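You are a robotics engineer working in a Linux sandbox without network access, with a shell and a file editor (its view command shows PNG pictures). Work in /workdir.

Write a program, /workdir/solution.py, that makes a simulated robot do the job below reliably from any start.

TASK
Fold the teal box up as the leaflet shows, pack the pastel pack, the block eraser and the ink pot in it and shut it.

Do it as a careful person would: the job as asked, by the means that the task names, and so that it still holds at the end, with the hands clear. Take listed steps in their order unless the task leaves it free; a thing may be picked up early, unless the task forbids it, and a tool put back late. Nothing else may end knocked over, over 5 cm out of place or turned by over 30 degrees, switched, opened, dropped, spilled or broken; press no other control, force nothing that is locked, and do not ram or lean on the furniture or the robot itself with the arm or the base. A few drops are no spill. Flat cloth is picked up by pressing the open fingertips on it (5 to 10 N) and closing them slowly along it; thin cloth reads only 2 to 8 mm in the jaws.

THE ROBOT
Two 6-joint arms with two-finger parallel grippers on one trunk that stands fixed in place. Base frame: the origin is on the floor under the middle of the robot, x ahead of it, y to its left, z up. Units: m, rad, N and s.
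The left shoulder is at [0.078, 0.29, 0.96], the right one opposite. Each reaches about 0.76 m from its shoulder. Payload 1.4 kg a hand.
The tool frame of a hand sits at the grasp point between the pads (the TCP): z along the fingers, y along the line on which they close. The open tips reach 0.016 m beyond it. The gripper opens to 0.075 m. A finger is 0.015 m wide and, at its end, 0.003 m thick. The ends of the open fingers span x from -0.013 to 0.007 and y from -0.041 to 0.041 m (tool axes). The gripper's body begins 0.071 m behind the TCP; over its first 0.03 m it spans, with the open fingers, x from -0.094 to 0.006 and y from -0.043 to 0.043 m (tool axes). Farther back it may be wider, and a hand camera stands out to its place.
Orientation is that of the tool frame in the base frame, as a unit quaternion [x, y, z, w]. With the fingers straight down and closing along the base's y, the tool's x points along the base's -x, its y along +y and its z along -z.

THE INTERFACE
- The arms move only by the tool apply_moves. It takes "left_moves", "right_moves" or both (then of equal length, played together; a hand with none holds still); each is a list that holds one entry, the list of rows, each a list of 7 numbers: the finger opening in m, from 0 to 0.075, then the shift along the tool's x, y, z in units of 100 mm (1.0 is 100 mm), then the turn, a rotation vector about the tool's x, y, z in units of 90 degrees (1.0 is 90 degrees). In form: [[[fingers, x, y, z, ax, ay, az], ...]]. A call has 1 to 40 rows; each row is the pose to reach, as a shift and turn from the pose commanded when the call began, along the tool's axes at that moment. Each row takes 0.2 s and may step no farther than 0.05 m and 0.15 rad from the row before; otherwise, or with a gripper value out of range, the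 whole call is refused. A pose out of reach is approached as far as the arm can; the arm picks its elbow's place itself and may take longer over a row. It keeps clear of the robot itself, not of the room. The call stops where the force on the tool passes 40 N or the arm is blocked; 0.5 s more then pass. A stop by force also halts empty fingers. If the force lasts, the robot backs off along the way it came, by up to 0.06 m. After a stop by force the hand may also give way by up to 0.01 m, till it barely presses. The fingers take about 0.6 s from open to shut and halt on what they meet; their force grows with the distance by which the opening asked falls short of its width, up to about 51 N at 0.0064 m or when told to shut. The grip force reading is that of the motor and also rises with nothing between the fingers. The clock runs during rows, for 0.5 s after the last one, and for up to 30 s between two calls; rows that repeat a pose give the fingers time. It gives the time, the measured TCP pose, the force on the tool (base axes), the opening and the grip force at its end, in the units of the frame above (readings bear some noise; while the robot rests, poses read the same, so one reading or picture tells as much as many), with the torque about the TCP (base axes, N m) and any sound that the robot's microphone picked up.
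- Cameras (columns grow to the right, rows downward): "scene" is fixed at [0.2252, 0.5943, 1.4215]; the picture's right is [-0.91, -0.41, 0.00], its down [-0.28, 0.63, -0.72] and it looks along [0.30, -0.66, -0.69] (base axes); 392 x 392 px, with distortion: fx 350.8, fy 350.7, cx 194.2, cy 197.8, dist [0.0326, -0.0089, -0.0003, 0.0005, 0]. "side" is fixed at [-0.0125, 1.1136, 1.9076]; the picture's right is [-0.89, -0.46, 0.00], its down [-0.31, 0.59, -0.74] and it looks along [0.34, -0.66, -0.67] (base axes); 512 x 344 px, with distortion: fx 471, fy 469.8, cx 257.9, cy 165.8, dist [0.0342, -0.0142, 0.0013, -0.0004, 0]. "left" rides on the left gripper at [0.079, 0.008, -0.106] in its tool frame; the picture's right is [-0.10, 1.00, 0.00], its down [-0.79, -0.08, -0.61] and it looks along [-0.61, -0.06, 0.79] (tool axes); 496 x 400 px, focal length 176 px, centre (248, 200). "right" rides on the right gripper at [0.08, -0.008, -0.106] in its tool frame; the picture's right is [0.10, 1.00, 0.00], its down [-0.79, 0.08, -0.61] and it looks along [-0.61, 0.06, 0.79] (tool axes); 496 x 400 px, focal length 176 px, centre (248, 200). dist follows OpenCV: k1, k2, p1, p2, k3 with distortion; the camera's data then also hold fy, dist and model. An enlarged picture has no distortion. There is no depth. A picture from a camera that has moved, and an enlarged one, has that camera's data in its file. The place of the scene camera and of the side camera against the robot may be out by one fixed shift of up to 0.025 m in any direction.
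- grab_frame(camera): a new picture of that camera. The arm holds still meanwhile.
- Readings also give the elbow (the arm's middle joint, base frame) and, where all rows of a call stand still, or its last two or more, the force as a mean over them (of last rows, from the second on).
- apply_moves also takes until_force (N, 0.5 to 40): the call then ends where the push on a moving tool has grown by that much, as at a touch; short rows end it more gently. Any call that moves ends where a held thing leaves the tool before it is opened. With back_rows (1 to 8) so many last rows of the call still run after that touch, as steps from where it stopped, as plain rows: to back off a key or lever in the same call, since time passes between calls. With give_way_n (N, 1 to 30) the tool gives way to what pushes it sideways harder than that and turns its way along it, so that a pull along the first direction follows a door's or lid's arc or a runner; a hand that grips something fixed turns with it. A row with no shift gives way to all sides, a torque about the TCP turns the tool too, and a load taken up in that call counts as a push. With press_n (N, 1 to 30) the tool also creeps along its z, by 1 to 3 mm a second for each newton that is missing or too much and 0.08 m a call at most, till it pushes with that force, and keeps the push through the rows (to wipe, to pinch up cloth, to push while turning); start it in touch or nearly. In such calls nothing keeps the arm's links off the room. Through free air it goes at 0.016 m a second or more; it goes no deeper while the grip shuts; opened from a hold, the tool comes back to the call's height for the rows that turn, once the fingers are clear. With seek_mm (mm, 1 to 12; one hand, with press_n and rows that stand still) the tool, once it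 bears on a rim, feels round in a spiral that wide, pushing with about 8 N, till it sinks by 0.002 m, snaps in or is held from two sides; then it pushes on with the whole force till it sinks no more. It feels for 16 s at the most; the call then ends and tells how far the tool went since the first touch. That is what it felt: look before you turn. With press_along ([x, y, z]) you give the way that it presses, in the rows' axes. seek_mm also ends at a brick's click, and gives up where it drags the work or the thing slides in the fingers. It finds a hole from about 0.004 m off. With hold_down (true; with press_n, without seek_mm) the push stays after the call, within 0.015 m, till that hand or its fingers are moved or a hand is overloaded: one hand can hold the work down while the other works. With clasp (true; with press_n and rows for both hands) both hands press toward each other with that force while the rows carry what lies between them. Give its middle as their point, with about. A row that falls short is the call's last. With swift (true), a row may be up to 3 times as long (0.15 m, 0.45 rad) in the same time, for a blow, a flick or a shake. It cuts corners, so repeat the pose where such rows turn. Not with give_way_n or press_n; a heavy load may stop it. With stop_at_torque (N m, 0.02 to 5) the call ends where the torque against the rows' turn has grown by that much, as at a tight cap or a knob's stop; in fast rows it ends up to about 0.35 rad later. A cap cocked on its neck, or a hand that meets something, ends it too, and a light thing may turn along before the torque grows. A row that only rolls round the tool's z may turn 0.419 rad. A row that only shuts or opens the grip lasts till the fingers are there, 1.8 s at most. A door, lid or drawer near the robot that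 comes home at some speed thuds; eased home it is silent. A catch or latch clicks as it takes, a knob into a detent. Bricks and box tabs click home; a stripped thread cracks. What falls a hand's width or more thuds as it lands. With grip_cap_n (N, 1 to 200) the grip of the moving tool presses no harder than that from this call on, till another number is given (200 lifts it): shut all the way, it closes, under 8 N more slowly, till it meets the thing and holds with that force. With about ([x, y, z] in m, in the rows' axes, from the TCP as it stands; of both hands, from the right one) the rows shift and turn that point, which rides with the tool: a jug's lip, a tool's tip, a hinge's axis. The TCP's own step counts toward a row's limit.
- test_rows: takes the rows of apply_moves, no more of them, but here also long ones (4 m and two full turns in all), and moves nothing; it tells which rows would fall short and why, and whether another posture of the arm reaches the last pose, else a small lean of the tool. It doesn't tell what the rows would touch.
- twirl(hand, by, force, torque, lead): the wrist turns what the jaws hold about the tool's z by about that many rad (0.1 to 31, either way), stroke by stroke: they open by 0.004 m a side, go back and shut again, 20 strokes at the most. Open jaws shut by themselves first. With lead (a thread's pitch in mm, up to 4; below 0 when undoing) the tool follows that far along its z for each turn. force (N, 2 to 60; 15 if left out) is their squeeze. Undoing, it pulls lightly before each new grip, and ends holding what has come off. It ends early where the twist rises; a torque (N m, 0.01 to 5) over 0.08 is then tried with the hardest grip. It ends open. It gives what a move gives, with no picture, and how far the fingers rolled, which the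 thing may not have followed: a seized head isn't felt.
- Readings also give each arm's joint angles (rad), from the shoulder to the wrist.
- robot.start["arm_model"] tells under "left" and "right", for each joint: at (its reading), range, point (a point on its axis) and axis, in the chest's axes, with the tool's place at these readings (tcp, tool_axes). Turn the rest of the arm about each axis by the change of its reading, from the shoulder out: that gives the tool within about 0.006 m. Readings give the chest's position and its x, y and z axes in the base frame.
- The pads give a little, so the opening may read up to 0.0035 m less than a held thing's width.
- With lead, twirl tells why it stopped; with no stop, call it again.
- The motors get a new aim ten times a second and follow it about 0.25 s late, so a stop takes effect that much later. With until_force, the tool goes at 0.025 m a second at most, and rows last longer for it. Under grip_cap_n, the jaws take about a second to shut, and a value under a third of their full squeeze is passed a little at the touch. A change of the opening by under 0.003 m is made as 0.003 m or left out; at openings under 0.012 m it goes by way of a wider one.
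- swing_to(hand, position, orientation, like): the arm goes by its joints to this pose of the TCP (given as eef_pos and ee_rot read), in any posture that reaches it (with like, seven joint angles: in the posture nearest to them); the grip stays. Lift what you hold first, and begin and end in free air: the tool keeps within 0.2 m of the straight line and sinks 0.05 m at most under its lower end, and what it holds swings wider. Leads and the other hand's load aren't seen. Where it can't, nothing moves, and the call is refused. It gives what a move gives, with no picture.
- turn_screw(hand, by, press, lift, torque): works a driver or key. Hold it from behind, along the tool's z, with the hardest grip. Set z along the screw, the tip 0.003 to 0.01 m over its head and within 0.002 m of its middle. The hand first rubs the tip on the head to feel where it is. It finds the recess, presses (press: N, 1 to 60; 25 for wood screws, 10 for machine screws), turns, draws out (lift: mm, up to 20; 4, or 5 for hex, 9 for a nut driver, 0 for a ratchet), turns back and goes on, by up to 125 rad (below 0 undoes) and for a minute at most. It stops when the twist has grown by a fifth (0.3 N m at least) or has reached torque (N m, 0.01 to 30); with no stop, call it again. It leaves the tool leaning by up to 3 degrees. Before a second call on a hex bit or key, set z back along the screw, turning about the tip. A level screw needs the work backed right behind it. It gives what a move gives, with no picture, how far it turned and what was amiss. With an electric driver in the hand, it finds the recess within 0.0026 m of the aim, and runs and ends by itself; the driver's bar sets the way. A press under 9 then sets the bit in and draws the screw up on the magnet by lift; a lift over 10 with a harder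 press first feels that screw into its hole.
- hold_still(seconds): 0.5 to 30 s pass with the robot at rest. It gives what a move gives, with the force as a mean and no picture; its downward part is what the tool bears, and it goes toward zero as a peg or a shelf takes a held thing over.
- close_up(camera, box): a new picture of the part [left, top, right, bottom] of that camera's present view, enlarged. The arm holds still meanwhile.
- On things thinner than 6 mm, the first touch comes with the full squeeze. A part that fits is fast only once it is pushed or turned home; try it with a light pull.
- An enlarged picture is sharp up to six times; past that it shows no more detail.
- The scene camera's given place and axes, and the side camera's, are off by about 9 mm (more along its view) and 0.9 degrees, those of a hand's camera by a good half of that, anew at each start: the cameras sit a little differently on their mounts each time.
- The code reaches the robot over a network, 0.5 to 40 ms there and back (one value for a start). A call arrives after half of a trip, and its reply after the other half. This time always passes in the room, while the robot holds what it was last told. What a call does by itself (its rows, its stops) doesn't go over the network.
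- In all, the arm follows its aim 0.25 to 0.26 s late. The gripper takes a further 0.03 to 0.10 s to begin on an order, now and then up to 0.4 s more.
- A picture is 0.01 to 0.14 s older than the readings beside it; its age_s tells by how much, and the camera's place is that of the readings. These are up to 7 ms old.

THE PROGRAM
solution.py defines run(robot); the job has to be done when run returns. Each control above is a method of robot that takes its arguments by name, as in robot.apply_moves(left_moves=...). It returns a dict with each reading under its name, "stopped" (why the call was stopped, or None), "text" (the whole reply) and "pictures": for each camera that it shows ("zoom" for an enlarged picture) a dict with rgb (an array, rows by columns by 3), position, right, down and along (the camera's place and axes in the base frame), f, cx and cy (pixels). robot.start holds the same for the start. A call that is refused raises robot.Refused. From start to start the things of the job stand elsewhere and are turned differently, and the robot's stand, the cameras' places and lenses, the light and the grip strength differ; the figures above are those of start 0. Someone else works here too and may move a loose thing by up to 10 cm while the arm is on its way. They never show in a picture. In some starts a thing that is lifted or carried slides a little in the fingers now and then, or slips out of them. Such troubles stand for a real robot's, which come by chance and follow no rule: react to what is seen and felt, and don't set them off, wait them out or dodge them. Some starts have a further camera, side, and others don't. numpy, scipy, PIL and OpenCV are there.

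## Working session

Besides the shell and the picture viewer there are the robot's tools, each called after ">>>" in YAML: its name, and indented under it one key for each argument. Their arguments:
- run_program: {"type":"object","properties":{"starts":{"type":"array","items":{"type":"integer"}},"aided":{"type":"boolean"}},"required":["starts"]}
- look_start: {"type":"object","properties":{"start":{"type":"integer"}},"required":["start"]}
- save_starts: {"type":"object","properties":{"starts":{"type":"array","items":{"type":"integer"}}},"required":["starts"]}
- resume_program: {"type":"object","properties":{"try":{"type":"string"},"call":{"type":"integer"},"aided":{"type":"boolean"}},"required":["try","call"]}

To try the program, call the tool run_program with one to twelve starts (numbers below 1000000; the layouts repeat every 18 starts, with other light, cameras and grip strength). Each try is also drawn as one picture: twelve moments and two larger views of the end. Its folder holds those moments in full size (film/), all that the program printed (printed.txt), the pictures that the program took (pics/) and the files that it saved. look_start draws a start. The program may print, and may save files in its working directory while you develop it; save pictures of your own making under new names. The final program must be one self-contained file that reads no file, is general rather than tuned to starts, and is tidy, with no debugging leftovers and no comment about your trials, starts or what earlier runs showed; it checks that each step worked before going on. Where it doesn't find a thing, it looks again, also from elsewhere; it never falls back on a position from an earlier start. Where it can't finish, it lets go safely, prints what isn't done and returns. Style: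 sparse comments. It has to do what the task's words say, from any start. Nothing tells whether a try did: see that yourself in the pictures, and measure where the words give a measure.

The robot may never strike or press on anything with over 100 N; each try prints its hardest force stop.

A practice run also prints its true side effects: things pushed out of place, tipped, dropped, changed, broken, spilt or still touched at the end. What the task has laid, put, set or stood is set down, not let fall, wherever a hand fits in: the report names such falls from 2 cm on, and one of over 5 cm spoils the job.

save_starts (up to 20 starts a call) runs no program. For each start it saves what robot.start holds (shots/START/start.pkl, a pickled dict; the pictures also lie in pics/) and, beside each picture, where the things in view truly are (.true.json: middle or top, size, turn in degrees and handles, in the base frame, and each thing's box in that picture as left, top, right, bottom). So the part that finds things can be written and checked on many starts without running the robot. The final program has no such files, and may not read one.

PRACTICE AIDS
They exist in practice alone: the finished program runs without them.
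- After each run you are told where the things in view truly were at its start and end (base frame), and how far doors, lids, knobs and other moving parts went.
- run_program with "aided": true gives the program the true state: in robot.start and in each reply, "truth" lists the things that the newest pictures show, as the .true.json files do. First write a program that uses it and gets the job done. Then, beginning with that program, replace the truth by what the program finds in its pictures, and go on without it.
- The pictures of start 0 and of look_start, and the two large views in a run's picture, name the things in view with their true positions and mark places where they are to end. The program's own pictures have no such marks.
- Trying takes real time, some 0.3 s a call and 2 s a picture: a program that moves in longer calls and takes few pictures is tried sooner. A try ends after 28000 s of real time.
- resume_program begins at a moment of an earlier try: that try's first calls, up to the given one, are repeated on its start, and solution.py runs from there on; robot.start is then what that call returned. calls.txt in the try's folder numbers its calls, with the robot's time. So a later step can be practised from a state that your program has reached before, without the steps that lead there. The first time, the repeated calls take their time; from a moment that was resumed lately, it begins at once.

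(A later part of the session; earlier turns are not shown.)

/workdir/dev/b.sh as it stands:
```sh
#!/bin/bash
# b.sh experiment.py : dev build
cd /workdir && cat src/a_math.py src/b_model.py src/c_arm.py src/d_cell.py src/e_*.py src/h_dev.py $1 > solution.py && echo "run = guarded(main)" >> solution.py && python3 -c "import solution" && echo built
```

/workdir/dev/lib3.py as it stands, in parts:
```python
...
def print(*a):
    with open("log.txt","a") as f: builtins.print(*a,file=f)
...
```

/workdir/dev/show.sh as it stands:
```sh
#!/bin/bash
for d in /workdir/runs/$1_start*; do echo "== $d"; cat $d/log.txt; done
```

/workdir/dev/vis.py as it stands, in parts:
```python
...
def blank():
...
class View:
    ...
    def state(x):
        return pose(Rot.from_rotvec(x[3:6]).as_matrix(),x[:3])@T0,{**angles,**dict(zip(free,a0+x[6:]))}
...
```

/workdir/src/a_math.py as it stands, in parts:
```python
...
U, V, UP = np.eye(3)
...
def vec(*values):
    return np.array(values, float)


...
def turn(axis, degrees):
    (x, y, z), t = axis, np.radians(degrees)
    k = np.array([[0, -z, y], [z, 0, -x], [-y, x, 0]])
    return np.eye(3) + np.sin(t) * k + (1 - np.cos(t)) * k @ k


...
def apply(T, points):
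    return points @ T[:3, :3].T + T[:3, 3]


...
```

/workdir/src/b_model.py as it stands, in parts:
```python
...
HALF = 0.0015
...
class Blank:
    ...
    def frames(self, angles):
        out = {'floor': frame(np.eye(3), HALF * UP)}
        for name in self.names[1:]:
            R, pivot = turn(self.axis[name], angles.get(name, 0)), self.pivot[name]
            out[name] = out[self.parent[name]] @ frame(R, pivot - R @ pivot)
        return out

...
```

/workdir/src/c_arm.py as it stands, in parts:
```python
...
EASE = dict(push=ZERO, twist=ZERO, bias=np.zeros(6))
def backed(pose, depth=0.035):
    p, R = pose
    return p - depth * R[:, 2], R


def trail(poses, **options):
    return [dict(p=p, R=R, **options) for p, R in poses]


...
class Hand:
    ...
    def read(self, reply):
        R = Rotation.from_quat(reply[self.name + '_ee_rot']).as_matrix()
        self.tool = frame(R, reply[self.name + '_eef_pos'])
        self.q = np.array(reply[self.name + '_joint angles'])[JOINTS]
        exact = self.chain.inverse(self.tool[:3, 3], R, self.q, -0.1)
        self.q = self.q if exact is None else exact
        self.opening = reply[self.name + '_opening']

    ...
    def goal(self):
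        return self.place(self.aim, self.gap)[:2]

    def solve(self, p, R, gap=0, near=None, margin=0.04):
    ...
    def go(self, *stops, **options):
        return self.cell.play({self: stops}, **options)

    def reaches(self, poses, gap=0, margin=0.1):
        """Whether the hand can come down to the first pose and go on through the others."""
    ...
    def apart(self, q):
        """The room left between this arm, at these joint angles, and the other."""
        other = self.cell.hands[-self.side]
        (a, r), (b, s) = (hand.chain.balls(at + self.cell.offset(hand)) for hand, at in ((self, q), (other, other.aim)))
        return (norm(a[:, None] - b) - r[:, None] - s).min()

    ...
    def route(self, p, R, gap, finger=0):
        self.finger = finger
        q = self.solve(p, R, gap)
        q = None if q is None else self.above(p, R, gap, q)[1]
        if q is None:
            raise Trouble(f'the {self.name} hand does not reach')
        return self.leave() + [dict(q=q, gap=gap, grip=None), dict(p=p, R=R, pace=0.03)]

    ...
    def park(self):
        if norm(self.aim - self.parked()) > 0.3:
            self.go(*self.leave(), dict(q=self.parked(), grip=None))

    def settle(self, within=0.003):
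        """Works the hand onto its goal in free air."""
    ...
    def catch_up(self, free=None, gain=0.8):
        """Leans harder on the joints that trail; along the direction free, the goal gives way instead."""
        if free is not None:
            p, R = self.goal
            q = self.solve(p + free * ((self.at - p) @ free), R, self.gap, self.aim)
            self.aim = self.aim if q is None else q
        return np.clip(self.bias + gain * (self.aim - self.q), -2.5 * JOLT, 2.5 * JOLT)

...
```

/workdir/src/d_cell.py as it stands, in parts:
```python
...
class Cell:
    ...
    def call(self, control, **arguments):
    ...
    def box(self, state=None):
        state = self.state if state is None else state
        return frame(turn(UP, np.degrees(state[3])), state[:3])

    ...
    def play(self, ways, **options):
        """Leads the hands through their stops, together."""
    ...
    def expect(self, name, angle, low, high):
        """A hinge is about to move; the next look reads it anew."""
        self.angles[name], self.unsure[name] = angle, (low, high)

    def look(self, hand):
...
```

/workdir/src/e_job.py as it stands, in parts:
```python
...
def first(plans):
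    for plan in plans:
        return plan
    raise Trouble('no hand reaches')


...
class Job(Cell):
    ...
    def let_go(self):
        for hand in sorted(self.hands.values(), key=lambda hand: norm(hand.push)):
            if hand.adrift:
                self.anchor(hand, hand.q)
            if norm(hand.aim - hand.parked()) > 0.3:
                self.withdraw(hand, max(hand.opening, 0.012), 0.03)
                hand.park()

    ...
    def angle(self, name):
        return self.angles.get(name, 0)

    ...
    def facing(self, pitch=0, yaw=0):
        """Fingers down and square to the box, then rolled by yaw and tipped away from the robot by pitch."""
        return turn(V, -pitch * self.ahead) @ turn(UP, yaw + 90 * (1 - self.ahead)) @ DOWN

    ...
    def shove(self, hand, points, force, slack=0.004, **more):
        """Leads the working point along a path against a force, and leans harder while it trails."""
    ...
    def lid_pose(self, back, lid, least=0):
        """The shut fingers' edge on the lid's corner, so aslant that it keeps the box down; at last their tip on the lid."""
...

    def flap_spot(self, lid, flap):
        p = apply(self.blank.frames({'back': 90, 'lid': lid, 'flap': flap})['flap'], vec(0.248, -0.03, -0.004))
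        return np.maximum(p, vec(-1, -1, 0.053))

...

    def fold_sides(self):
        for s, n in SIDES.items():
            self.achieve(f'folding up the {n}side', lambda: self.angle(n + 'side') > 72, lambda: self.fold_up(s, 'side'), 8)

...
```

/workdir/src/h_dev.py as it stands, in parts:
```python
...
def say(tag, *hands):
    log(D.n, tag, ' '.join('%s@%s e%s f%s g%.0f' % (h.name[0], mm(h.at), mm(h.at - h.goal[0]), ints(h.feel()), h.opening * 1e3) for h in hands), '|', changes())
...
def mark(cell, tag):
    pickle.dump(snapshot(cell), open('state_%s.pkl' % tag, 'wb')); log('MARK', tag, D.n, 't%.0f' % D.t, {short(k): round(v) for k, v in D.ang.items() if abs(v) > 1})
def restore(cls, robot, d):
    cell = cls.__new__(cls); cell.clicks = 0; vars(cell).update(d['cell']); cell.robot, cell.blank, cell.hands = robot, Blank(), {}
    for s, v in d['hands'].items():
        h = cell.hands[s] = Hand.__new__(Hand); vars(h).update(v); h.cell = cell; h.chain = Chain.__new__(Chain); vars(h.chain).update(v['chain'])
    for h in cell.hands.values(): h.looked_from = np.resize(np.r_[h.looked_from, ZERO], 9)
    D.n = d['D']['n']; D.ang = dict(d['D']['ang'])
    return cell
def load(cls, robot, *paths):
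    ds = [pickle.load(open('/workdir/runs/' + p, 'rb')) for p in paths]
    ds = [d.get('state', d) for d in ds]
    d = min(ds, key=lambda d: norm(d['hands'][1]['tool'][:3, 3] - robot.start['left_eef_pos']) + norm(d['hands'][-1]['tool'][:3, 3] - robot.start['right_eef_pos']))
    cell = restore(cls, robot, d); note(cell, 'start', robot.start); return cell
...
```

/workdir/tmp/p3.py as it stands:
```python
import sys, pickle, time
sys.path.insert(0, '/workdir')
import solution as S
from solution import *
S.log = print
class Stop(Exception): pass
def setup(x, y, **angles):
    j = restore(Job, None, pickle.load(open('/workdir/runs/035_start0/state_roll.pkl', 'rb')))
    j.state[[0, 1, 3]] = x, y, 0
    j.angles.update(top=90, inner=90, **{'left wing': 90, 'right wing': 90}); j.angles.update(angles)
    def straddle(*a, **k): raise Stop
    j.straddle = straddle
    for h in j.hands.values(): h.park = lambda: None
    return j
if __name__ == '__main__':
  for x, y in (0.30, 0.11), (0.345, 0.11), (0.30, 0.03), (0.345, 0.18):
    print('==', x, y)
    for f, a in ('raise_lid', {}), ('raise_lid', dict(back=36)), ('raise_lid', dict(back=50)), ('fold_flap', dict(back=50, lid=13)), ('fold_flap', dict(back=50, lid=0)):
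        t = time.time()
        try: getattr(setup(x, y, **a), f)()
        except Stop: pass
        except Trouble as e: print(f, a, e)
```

```bash
cd /workdir && dev/show.sh 051
```

```text
== /workdir/runs/051_start0
311 look r 100 0.85 top 89(80) inner 89(99) | box 0.354 0.119 3 t0 top 80 front 89 inner 99 LFE 90 RFE 90 LS 89 RS 89 back 35 LBE 87 RBE 86 LW 91 RW 103 flap 79
314 upright l@82,1,143 e-6,1,-2 f0,-1,-1 g0 | box 0.352 0.119 5 t5 back 86 LBE 89 lid 7
315 lid 12 apart 42 l@58,0,142 e-5,0,-2 f0,-1,-2 g0 r@-72,-26,33 e-1,2,0 f1,0,-1 g0 | back 91 lid 12
316 lid 24 apart 41 l@37,-4,137 e-4,-1,-1 f1,-1,-2 g0 r@-72,-26,33 e-1,2,0 f1,0,-1 g0 | box 0.352 0.121 5 t6 lid 23
317 lid 36 apart 45 l@15,-7,124 e-5,0,-3 f1,-2,-2 g0 r@-72,-26,33 e-1,2,0 f1,0,-1 g0 | box 0.353 0.121 6 t6 RBE 90 lid 36
318 65 l@-1,-9,91 e11,0,3 f-3,2,1 g0 r@-72,-26,33 e-1,2,0 f1,0,-1 g0 | box 0.348 0.123 8 t0 lid 60
319 69 l@-9,-8,81 e6,1,0 f-1,1,0 g0 r@-72,-26,33 e-1,2,0 f1,0,0 g0 | lid 68
320 69 l@-13,-8,79 e2,1,0 f0,0,-1 g0 r@-72,-26,33 e-1,2,0 f1,0,0 g0 | lid 70
326 up l@-13,-8,79 e2,1,-1 f-1,0,-1 g0 r@-71,-29,76 e0,1,0 f1,0,0 g0 | 
327 tucked l@-12,-9,79 e3,0,-1 f-1,1,0 g0 r@-49,-35,62 e2,-5,-2 f2,0,-1 g0 | box 0.359 0.128 13 t0 lid 73 flap 83
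328 down l@-7,-10,77 e10,-1,4 f-1,1,-2 g0 r@-47,-32,59 e6,-2,5 f3,2,-4 g0 | box 0.361 0.130 13 t0 back 88 lid 75 flap 82
329 down l@-3,-13,75 e16,-4,10 f-1,0,-5 g0 r@-47,-31,59 e6,-1,6 f3,2,-4 g0 | back 85 lid 78 flap 78
330 free l@-14,-10,66 e5,-1,1 f0,0,-3 g0 | box 0.359 0.131 13 t0 back 91 flap 65
332 press 4 l@-17,-9,53 e5,-1,6 f1,-3,-8 g0 | lid 87 flap 20
333 press 8 l@-16,-9,51 e5,0,4 f0,-2,-11 g0 | flap 12
334 press 14 l@-17,-8,50 e5,1,2 f0,-2,-17 g0 | lid 88 flap 3
335 off l@-21,-11,100 e0,-2,2 f0,0,-2 g0 | box 0.355 0.129 13 t0 back 84 lid 70 flap 17
MARK shut 340 t683 {'top': 80, 'front': 89, 'inner': 99, 'LFE': 90, 'RFE': 90, 'LS': 89, 'RS': 89, 'back': 52, 'LBE': 87, 'RBE': 86, 'lid': 51, 'LW': 91, 'RW': 103, 'flap': 21}
```

```bash
cd /workdir
cd tmp && cat > p11.py <<'E'
from p3 import *
def ld(f):
    d = pickle.load(open('/workdir/runs/' + f, 'rb')); return restore(Job, None, d.get('state', d))
for x in 0.34, 0.36:
 for rl, rv in (38, -0.045), (38, -0.06), (30, -0.06):
  j = ld('042_start0/state_flap.pkl'); l, r = j.hands[1], j.hands[-1]
  j.state[[0,1,3]] = x, 0.11, 0
  def cage(lid, pitch):
    R = turn(V, -pitch) @ turn(U, rl) @ j.facing(0, 90)
    return apply(j.blank.frames({'back': 90, 'lid': lid})['lid'], vec(0.205, rv, -HALF)) - 0.006 * R[:, 0], R
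  r.finger = -1; l.finger = 0
  ok = [r.reaches([cage(a, p)], g) for a, p, g in ((69, 20, 0.048), (69, 37, 0.025), (78, 46, 0.025), (90, 15, 0.045))]
  r.aim = r.solve(*cage(69, 20), 0.048)
  def ap(p, R):
    q = l.solve(p, R, margin=0.1)
    return None if q is None else round(l.apart(q) * 1e3)
  p, R = j.lid_pose(90, 69)
  print(x, rl, rv, ok, 'on lid', [(pitch, ap(p, turn(V, -pitch) @ turn(U, -38) @ j.facing())) for pitch in (25, 10, 0, -10)],
    'behind', [(v, lean, ap(vec(0.073, v, 0.03), turn(V, -0) @ turn(U, -lean) @ j.facing())) for v in (-0.05, -0.03) for lean in (20, 38)])
E
python3 p11.py; ls ../runs/051_start0/*.pkl
```

```text
0.34 38 -0.045 [True, True, False, True] on lid [(25, 32), (10, 43), (0, 46), (-10, 48)] behind [(-0.05, 20, 29), (-0.05, 38, 53), (-0.03, 20, 41), (-0.03, 38, 67)]
0.34 38 -0.06 [True, True, False, True] on lid [(25, 46), (10, 55), (0, 57), (-10, 59)] behind [(-0.05, 20, 37), (-0.05, 38, 63), (-0.03, 20, 51), (-0.03, 38, 79)]
0.34 30 -0.06 [True, True, False, True] on lid [(25, 29), (10, 40), (0, 51), (-10, 56)] behind [(-0.05, 20, 31), (-0.05, 38, 55), (-0.03, 20, 42), (-0.03, 38, 70)]
0.36 38 -0.045 [True, True, False, True] on lid [(25, 32), (10, 43), (0, 46), (-10, 48)] behind [(-0.05, 20, 29), (-0.05, 38, 53), (-0.03, 20, 41), (-0.03, 38, 67)]
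0.36 38 -0.06 [True, True, False, True] on lid [(25, 46), (10, 55), (0, 57), (-10, 59)] behind [(-0.05, 20, 37), (-0.05, 38, 63), (-0.03, 20, 51), (-0.03, 38, 79)]
0.36 30 -0.06 [True, True, True, True] on lid [(25, 29), (10, 40), (0, 51), (-10, 56)] behind [(-0.05, 20, 31), (-0.05, 38, 55), (-0.03, 20, 42), (-0.03, 38, 70)]
../runs/051_start0/look_311.pkl
../runs/051_start0/look_321.pkl
../runs/051_start0/look_322.pkl
../runs/051_start0/state_shut.pkl
```

```bash
cd /workdir && python3 - <<'E'
s = open('src/e_job.py').read()
a = s.index('    def flap_spot(self'); b = s.index('    def fold_sides(self):')
new = '''    def lower_lid(self):
        """The left hand pulls the lid over until the flap hangs above the front wall; the right one stops the box."""
        hand, helper = self.hands[1], self.hands[-1]
        R, stop = turn(V, -27) @ turn(U, 38) @ self.facing(0, 90), vec(-0.071, -0.028, 0.033)

        def way(least):
            lid = self.angle('lid')
            poses = [self.lid_pose(back, lid, least) for back in np.linspace(self.angle('back'), 90 - lid, 8)]
            behind = poses[0][0] + 0.012 * U, poses[0][1]
            return [backed(behind, 0.05), behind] + poses

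        hand.finger = 0
        hand.park()
        helper.go(*helper.route(stop + vec(-0.008, 0, 0.03), R, 0))
        least = first(p for p in range(0, 30, 3) if hand.reaches(way(p), 0, 0.1))
        hand.go(*hand.route(*way(least)[0], 0))
        hand.settle()
        self.look(helper)
        helper.go(dict(p=stop - 0.006 * U, R=R, pace=0.01), dict(p=stop))
        helper.settle(0.002)
        stops = trail(way(least), pace=0.008)
        self.expect('back', 90, 25, 92)
        self.expect('lid', 69, 0, 92)
        hand.go(stops[1], dict(stops[2], pace=0.004, push=-U), *stops[3:])
        for lid in 12, 24, 36:
            p, R = self.lid_pose(90, lid)
            self.shove(hand, [p], 2, R=R)
            say('lid %d' % lid, hand, helper)  #D
        hand.go(*trail((self.lid_pose(90, lid) for lid in (48, 58, 65, 69)), pace=0.006, bias=np.zeros(6), push=-1.5 * UP))
        for _ in range(3):
            say('69', hand, helper)  #D
            high = (hand.at - self.lid_pose(90, 69)[0]) @ turn(V, 21)[:, 2]
            if abs(high) < 0.002:
                break
            hand.go(dict(p=hand.goal[0] - high * UP))

    def cage(self, lid, pitch, gap, lift=0):
        """A stop for the right hand: its far finger on the lid, the near one before the flap."""
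        R = turn(V, -pitch) @ turn(U, 33) @ self.facing(0, 90)
        spot = apply(self.blank.frames({'back': 90, 'lid': lid})['lid'], vec(0.205, -0.055, -HALF))
        return dict(p=spot - 0.006 * R[:, 0] + lift * UP, R=R, gap=gap, pace=0.005)

    def tuck_flap(self):
        """The right hand takes the lid over and squeezes the flap in, against the left one behind the box."""
        hand, prop = self.hands[-1], self.hands[1]
        hand.finger, behind = -1, vec(0.0715, -0.04, 0.028)
        p = hand.goal[0]
        hand.go(dict(p=p - 0.01 * U), dict(p=p + vec(-0.012, -0.01, 0.06), pace=0.012), dict(self.cage(69, 20, 0.05, 0.012), pace=0.01))
        hand.settle(0.002)
        say('over', hand)  #D
        hand.go(dict(self.cage(69, 20, 0.05), push=-1.2 * UP))
        p = prop.goal[0]
        prop.go(dict(EASE, p=p + 0.025 * UP, pace=0.008), dict(p=behind + vec(0.012, 0, 0.06), R=turn(U, -35) @ self.facing()),
                dict(p=behind + 0.012 * U, pace=0.015), dict(p=behind, pace=0.004))
        prop.settle(0.002)
        hand.go(dict(bias=hand.catch_up()))
        say('caged', hand, prop)  #D
        hand.go(dict(self.cage(69, 20, 0.036), rows=3))
        self.play({hand: [dict(self.cage(69, 36, 0.025), push=3 * U - 1.5 * UP, rows=6)], prop: [dict(push=-3 * U)]})
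        for _ in range(3):
            say('tucked', hand, prop)  #D
            if (hand.goal[0] - hand.at + prop.at - prop.goal[0])[0] < 0.002:
                break
            self.play({hand: [dict(push=hand.push + U)], prop: [dict(push=prop.push - U)]})
        hand.go(dict(self.cage(79, 40, 0.024), push=hand.push - 1.5 * UP, pace=0.004))
        say('in', hand, prop)  #D
        self.play({hand: [dict(self.cage(80, 20, 0.048), push=-3 * UP, rows=5)], prop: [dict(EASE, p=behind + 0.008 * U)]})
        say('open', hand, prop)  #D
        hand.go(self.cage(90, 20, 0.048))
        for force in 4, 8, 14:
            hand.go(dict(push=-force * UP, rows=3))
            say('press %d' % force, hand)  #D
        hand.go(dict(EASE, rows=3), dict(p=hand.goal[0] + 0.05 * UP, pace=0.005))
        say('off', hand)  #D

'''
s = s[:a] + new + s[b:]
open('src/e_job.py', 'w').write(s)
E
cat > dev/x7.py <<'E'
def main(robot):
    j = load(Job, robot, '051_start0/look_322.pkl')
    j.tuck_flap()
    j.let_go()
    j.call('hold_still', seconds=10)
    mark(j, 'shut')
E
dev/b.sh dev/x7.py
```

```text
built
```

>>> resume_program:
  try: "051_start0"
  call: 322
  aided: true

```text
start 0: the program ran to its end; ended at 694 s after 23 calls; force stops 0; side effects: none; picture: runs/052_start0/film.png
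truly, at the start (base frame, m): teal box middle [0.411, 0.104, 0.741], turned -85.0 degrees; pastel pack middle [0.433, -0.11, 0.748], turned -36.0 degrees; teal box inside top [0.413, 0.104, 0.743], turned -85.0 degrees; block eraser middle [0.319, -0.12, 0.748], turned 38.0 degrees; ink pot middle [0.638, -0.056, 0.755], turned 167.0 degrees; teal box wall top middle [0.301, 0.094, 0.741], turned to -0.0 degrees (shut 90.0, open 0.0); teal box front wall middle [0.326, 0.096, 0.741], turned to -0.0 degrees (shut 90.0, open 0.0); teal box inner wall middle [0.276, 0.092, 0.741], turned to 0.0 degrees (shut 90.0, open 0.0); teal box left front ear middle [0.313, 0.219, 0.741], turned to -0.0 degrees (shut 90.0, open 0.0); teal box right front ear middle [0.334, -0.026, 0.741], turned to -0.0 degrees (shut 90.0, open 0.0); teal box left side middle [0.4, 0.227, 0.741], turned to 0.0 degrees (shut 90.0, open 0.0); teal box right side middle [0.422, -0.019, 0.741], turned to 0.0 degrees (shut 90.0, open 0.0); teal box back wall middle [0.496, 0.111, 0.741], turned to -0.0 degrees (shut 90.0, open 0.0); teal box left back ear middle [0.485, 0.234, 0.741], turned to 0.0 degrees (shut 90.0, open 0.0); teal box right back ear middle [0.506, -0.011, 0.741], turned to 0.0 degrees (shut 90.0, open 0.0); teal box lid middle [0.577, 0.118, 0.741], turned to -0.0 degrees (shut 90.0, open 0.0)
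truly, at the end (base frame, m): teal box middle [0.295, 0.104, 0.741], turned -103.0 degrees; pastel pack middle [0.433, -0.11, 0.748], turned -36.0 degrees; teal box inside top [0.297, 0.104, 0.743], turned -103.0 degrees; block eraser middle [0.319, -0.12, 0.748], turned 38.0 degrees; ink pot middle [0.638, -0.056, 0.755], turned 167.0 degrees; teal box left lid wing middle [0.378, 0.184, 0.833], turned to 90.7 degrees (shut 90.0, open 0.0); folded red t-shirt middle [0.445, 0.42, 0.771], turned -89.0 degrees; teal box left side middle [0.318, 0.204, 0.763], turned to 89.3 degrees (shut 90.0, open 0.0); folded red t-shirt middle [0.455, 0.424, 0.75], turned -91.0 degrees; teal box lid flap middle [0.345, 0.093, 0.89], turned to 82.8 degrees (shut 90.0, open 0.0); teal box left back ear middle [0.373, 0.166, 0.763], turned to 87.2 degrees (shut 90.0, open 0.0); teal box wall top middle [0.235, 0.118, 0.785], turned to 82.2 degrees (shut 90.0, open 0.0); teal box front wall middle [0.232, 0.119, 0.763], turned to 89.4 degrees (shut 90.0, open 0.0); teal box inner wall middle [0.239, 0.117, 0.764], turned to 96.8 degrees (shut 90.0, open 0.0); teal box lid middle [0.372, 0.086, 0.833], turned to 49.1 degrees (shut 90.0, open 0.0); teal box back wall middle [0.37, 0.087, 0.759], turned to 51.9 degrees (shut 90.0, open 0.0)
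truly, parts that move: teal box wall top turns from 90 (shut) to 0 (open) degrees: -0 at the start, -0 to 82.2 on the way, 82.2 at the end; teal box front wall turns from 90 (shut) to 0 (open) degrees: -0 at the start, -0 to 89.4 on the way, 89.4 at the end; teal box inner wall turns from 90 (shut) to 0 (open) degrees: 0 at the start, 0 to 98.9 on the way, 96.8 at the end; teal box left front ear turns from 90 (shut) to 0 (open) degrees: -0 at the start, -0 to -0 on the way, -0 at the end; teal box right front ear turns from 90 (shut) to 0 (open) degrees: -0 at the start, -0 to -0 on the way, -0 at the end; teal box left side turns from 90 (shut) to 0 (open) degrees: 0 at the start, 0 to 89.4 on the way, 89.3 at the end; teal box right side turns from 90 (shut) to 0 (open) degrees: 0 at the start, 0 to 89.2 on the way, 89.1 at the end; teal box back wall turns from 90 (shut) to 0 (open) degrees: -0 at the start, -0 to 90.6 on the way, 51.9 at the end
```

```bash
cd /workdir && dev/show.sh 052
```

```text
== /workdir/runs/052_start0
325 over r@-29,-51,95 e-1,-1,-1 f1,0,-1 g50 | box 0.348 0.123 8 t0 top 80 front 89 inner 99 LFE 90 RFE 90 LS 89 RS 89 back 91 LBE 90 RBE 90 lid 70 LW 91 RW 103 flap 79
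331 caged r@-28,-51,82 e0,-1,-2 f-1,-1,0 g50 l@71,-40,27 e-1,0,-1 f0,0,1 g0 | box 0.346 0.123 8 t0
333 tucked r@-32,-51,80 e-4,-1,-3 f4,0,-1 g25 l@67,-39,28 e-5,1,0 f-2,0,1 g0 | box 0.343 0.122 7 t0 back 87 lid 75 flap 115
334 in r@-36,-52,62 e-2,-2,-5 f2,-1,-1 g24 l@67,-39,28 e-5,1,0 f-2,0,1 g0 | box 0.343 0.122 8 t0 lid 84
335 open r@-28,-50,69 e5,0,3 f-1,0,-3 g48 l@74,-39,28 e-5,1,0 f1,0,0 g0 | box 0.335 0.121 7 t0 back 86 lid 80 flap 91
337 press 4 r@-29,-45,61 e6,5,11 f2,2,-8 g48 | box 0.333 0.120 6 t0 lid 84 flap 100
338 press 8 r@-30,-46,60 e5,4,10 f1,2,-11 g48 | 
339 press 14 r@-32,-47,57 e3,3,7 f1,2,-17 g48 | top 82 inner 97
340 off r@-32,-47,103 e2,3,4 f0,0,0 g48 | box 0.326 0.117 3 t0 back 80 LBE 89 RBE 89 lid 64 flap 83
MARK shut 345 t694 {'top': 82, 'front': 89, 'inner': 97, 'LFE': 90, 'RFE': 90, 'LS': 89, 'RS': 89, 'back': 52, 'LBE': 87, 'RBE': 88, 'lid': 49, 'LW': 91, 'RW': 103, 'flap': 83}
```

```bash
cd /workdir && ls && wc -l src/*.py && cat dev/b.sh dev/show.sh && cat dev/x7.py
```

```text
dev
pics
runs
shots
solution.py
src
start0
tmp
   62 src/a_math.py
  190 src/b_model.py
  267 src/c_arm.py
  230 src/d_cell.py
  566 src/e_job.py
   65 src/h_dev.py
 1380 total
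#!/bin/bash
# b.sh experiment.py : dev build
cd /workdir && cat src/a_math.py src/b_model.py src/c_arm.py src/d_cell.py src/e_*.py src/h_dev.py $1 > solution.py && echo "run = guarded(main)" >> solution.py && python3 -c "import solution" && echo built
#!/bin/bash
for d in /workdir/runs/$1_start*; do echo "== $d"; cat $d/log.txt; done
def main(robot):
    j = load(Job, robot, '051_start0/look_322.pkl')
    j.tuck_flap()
    j.let_go()
    j.call('hold_still', seconds=10)
    mark(j, 'shut')
```

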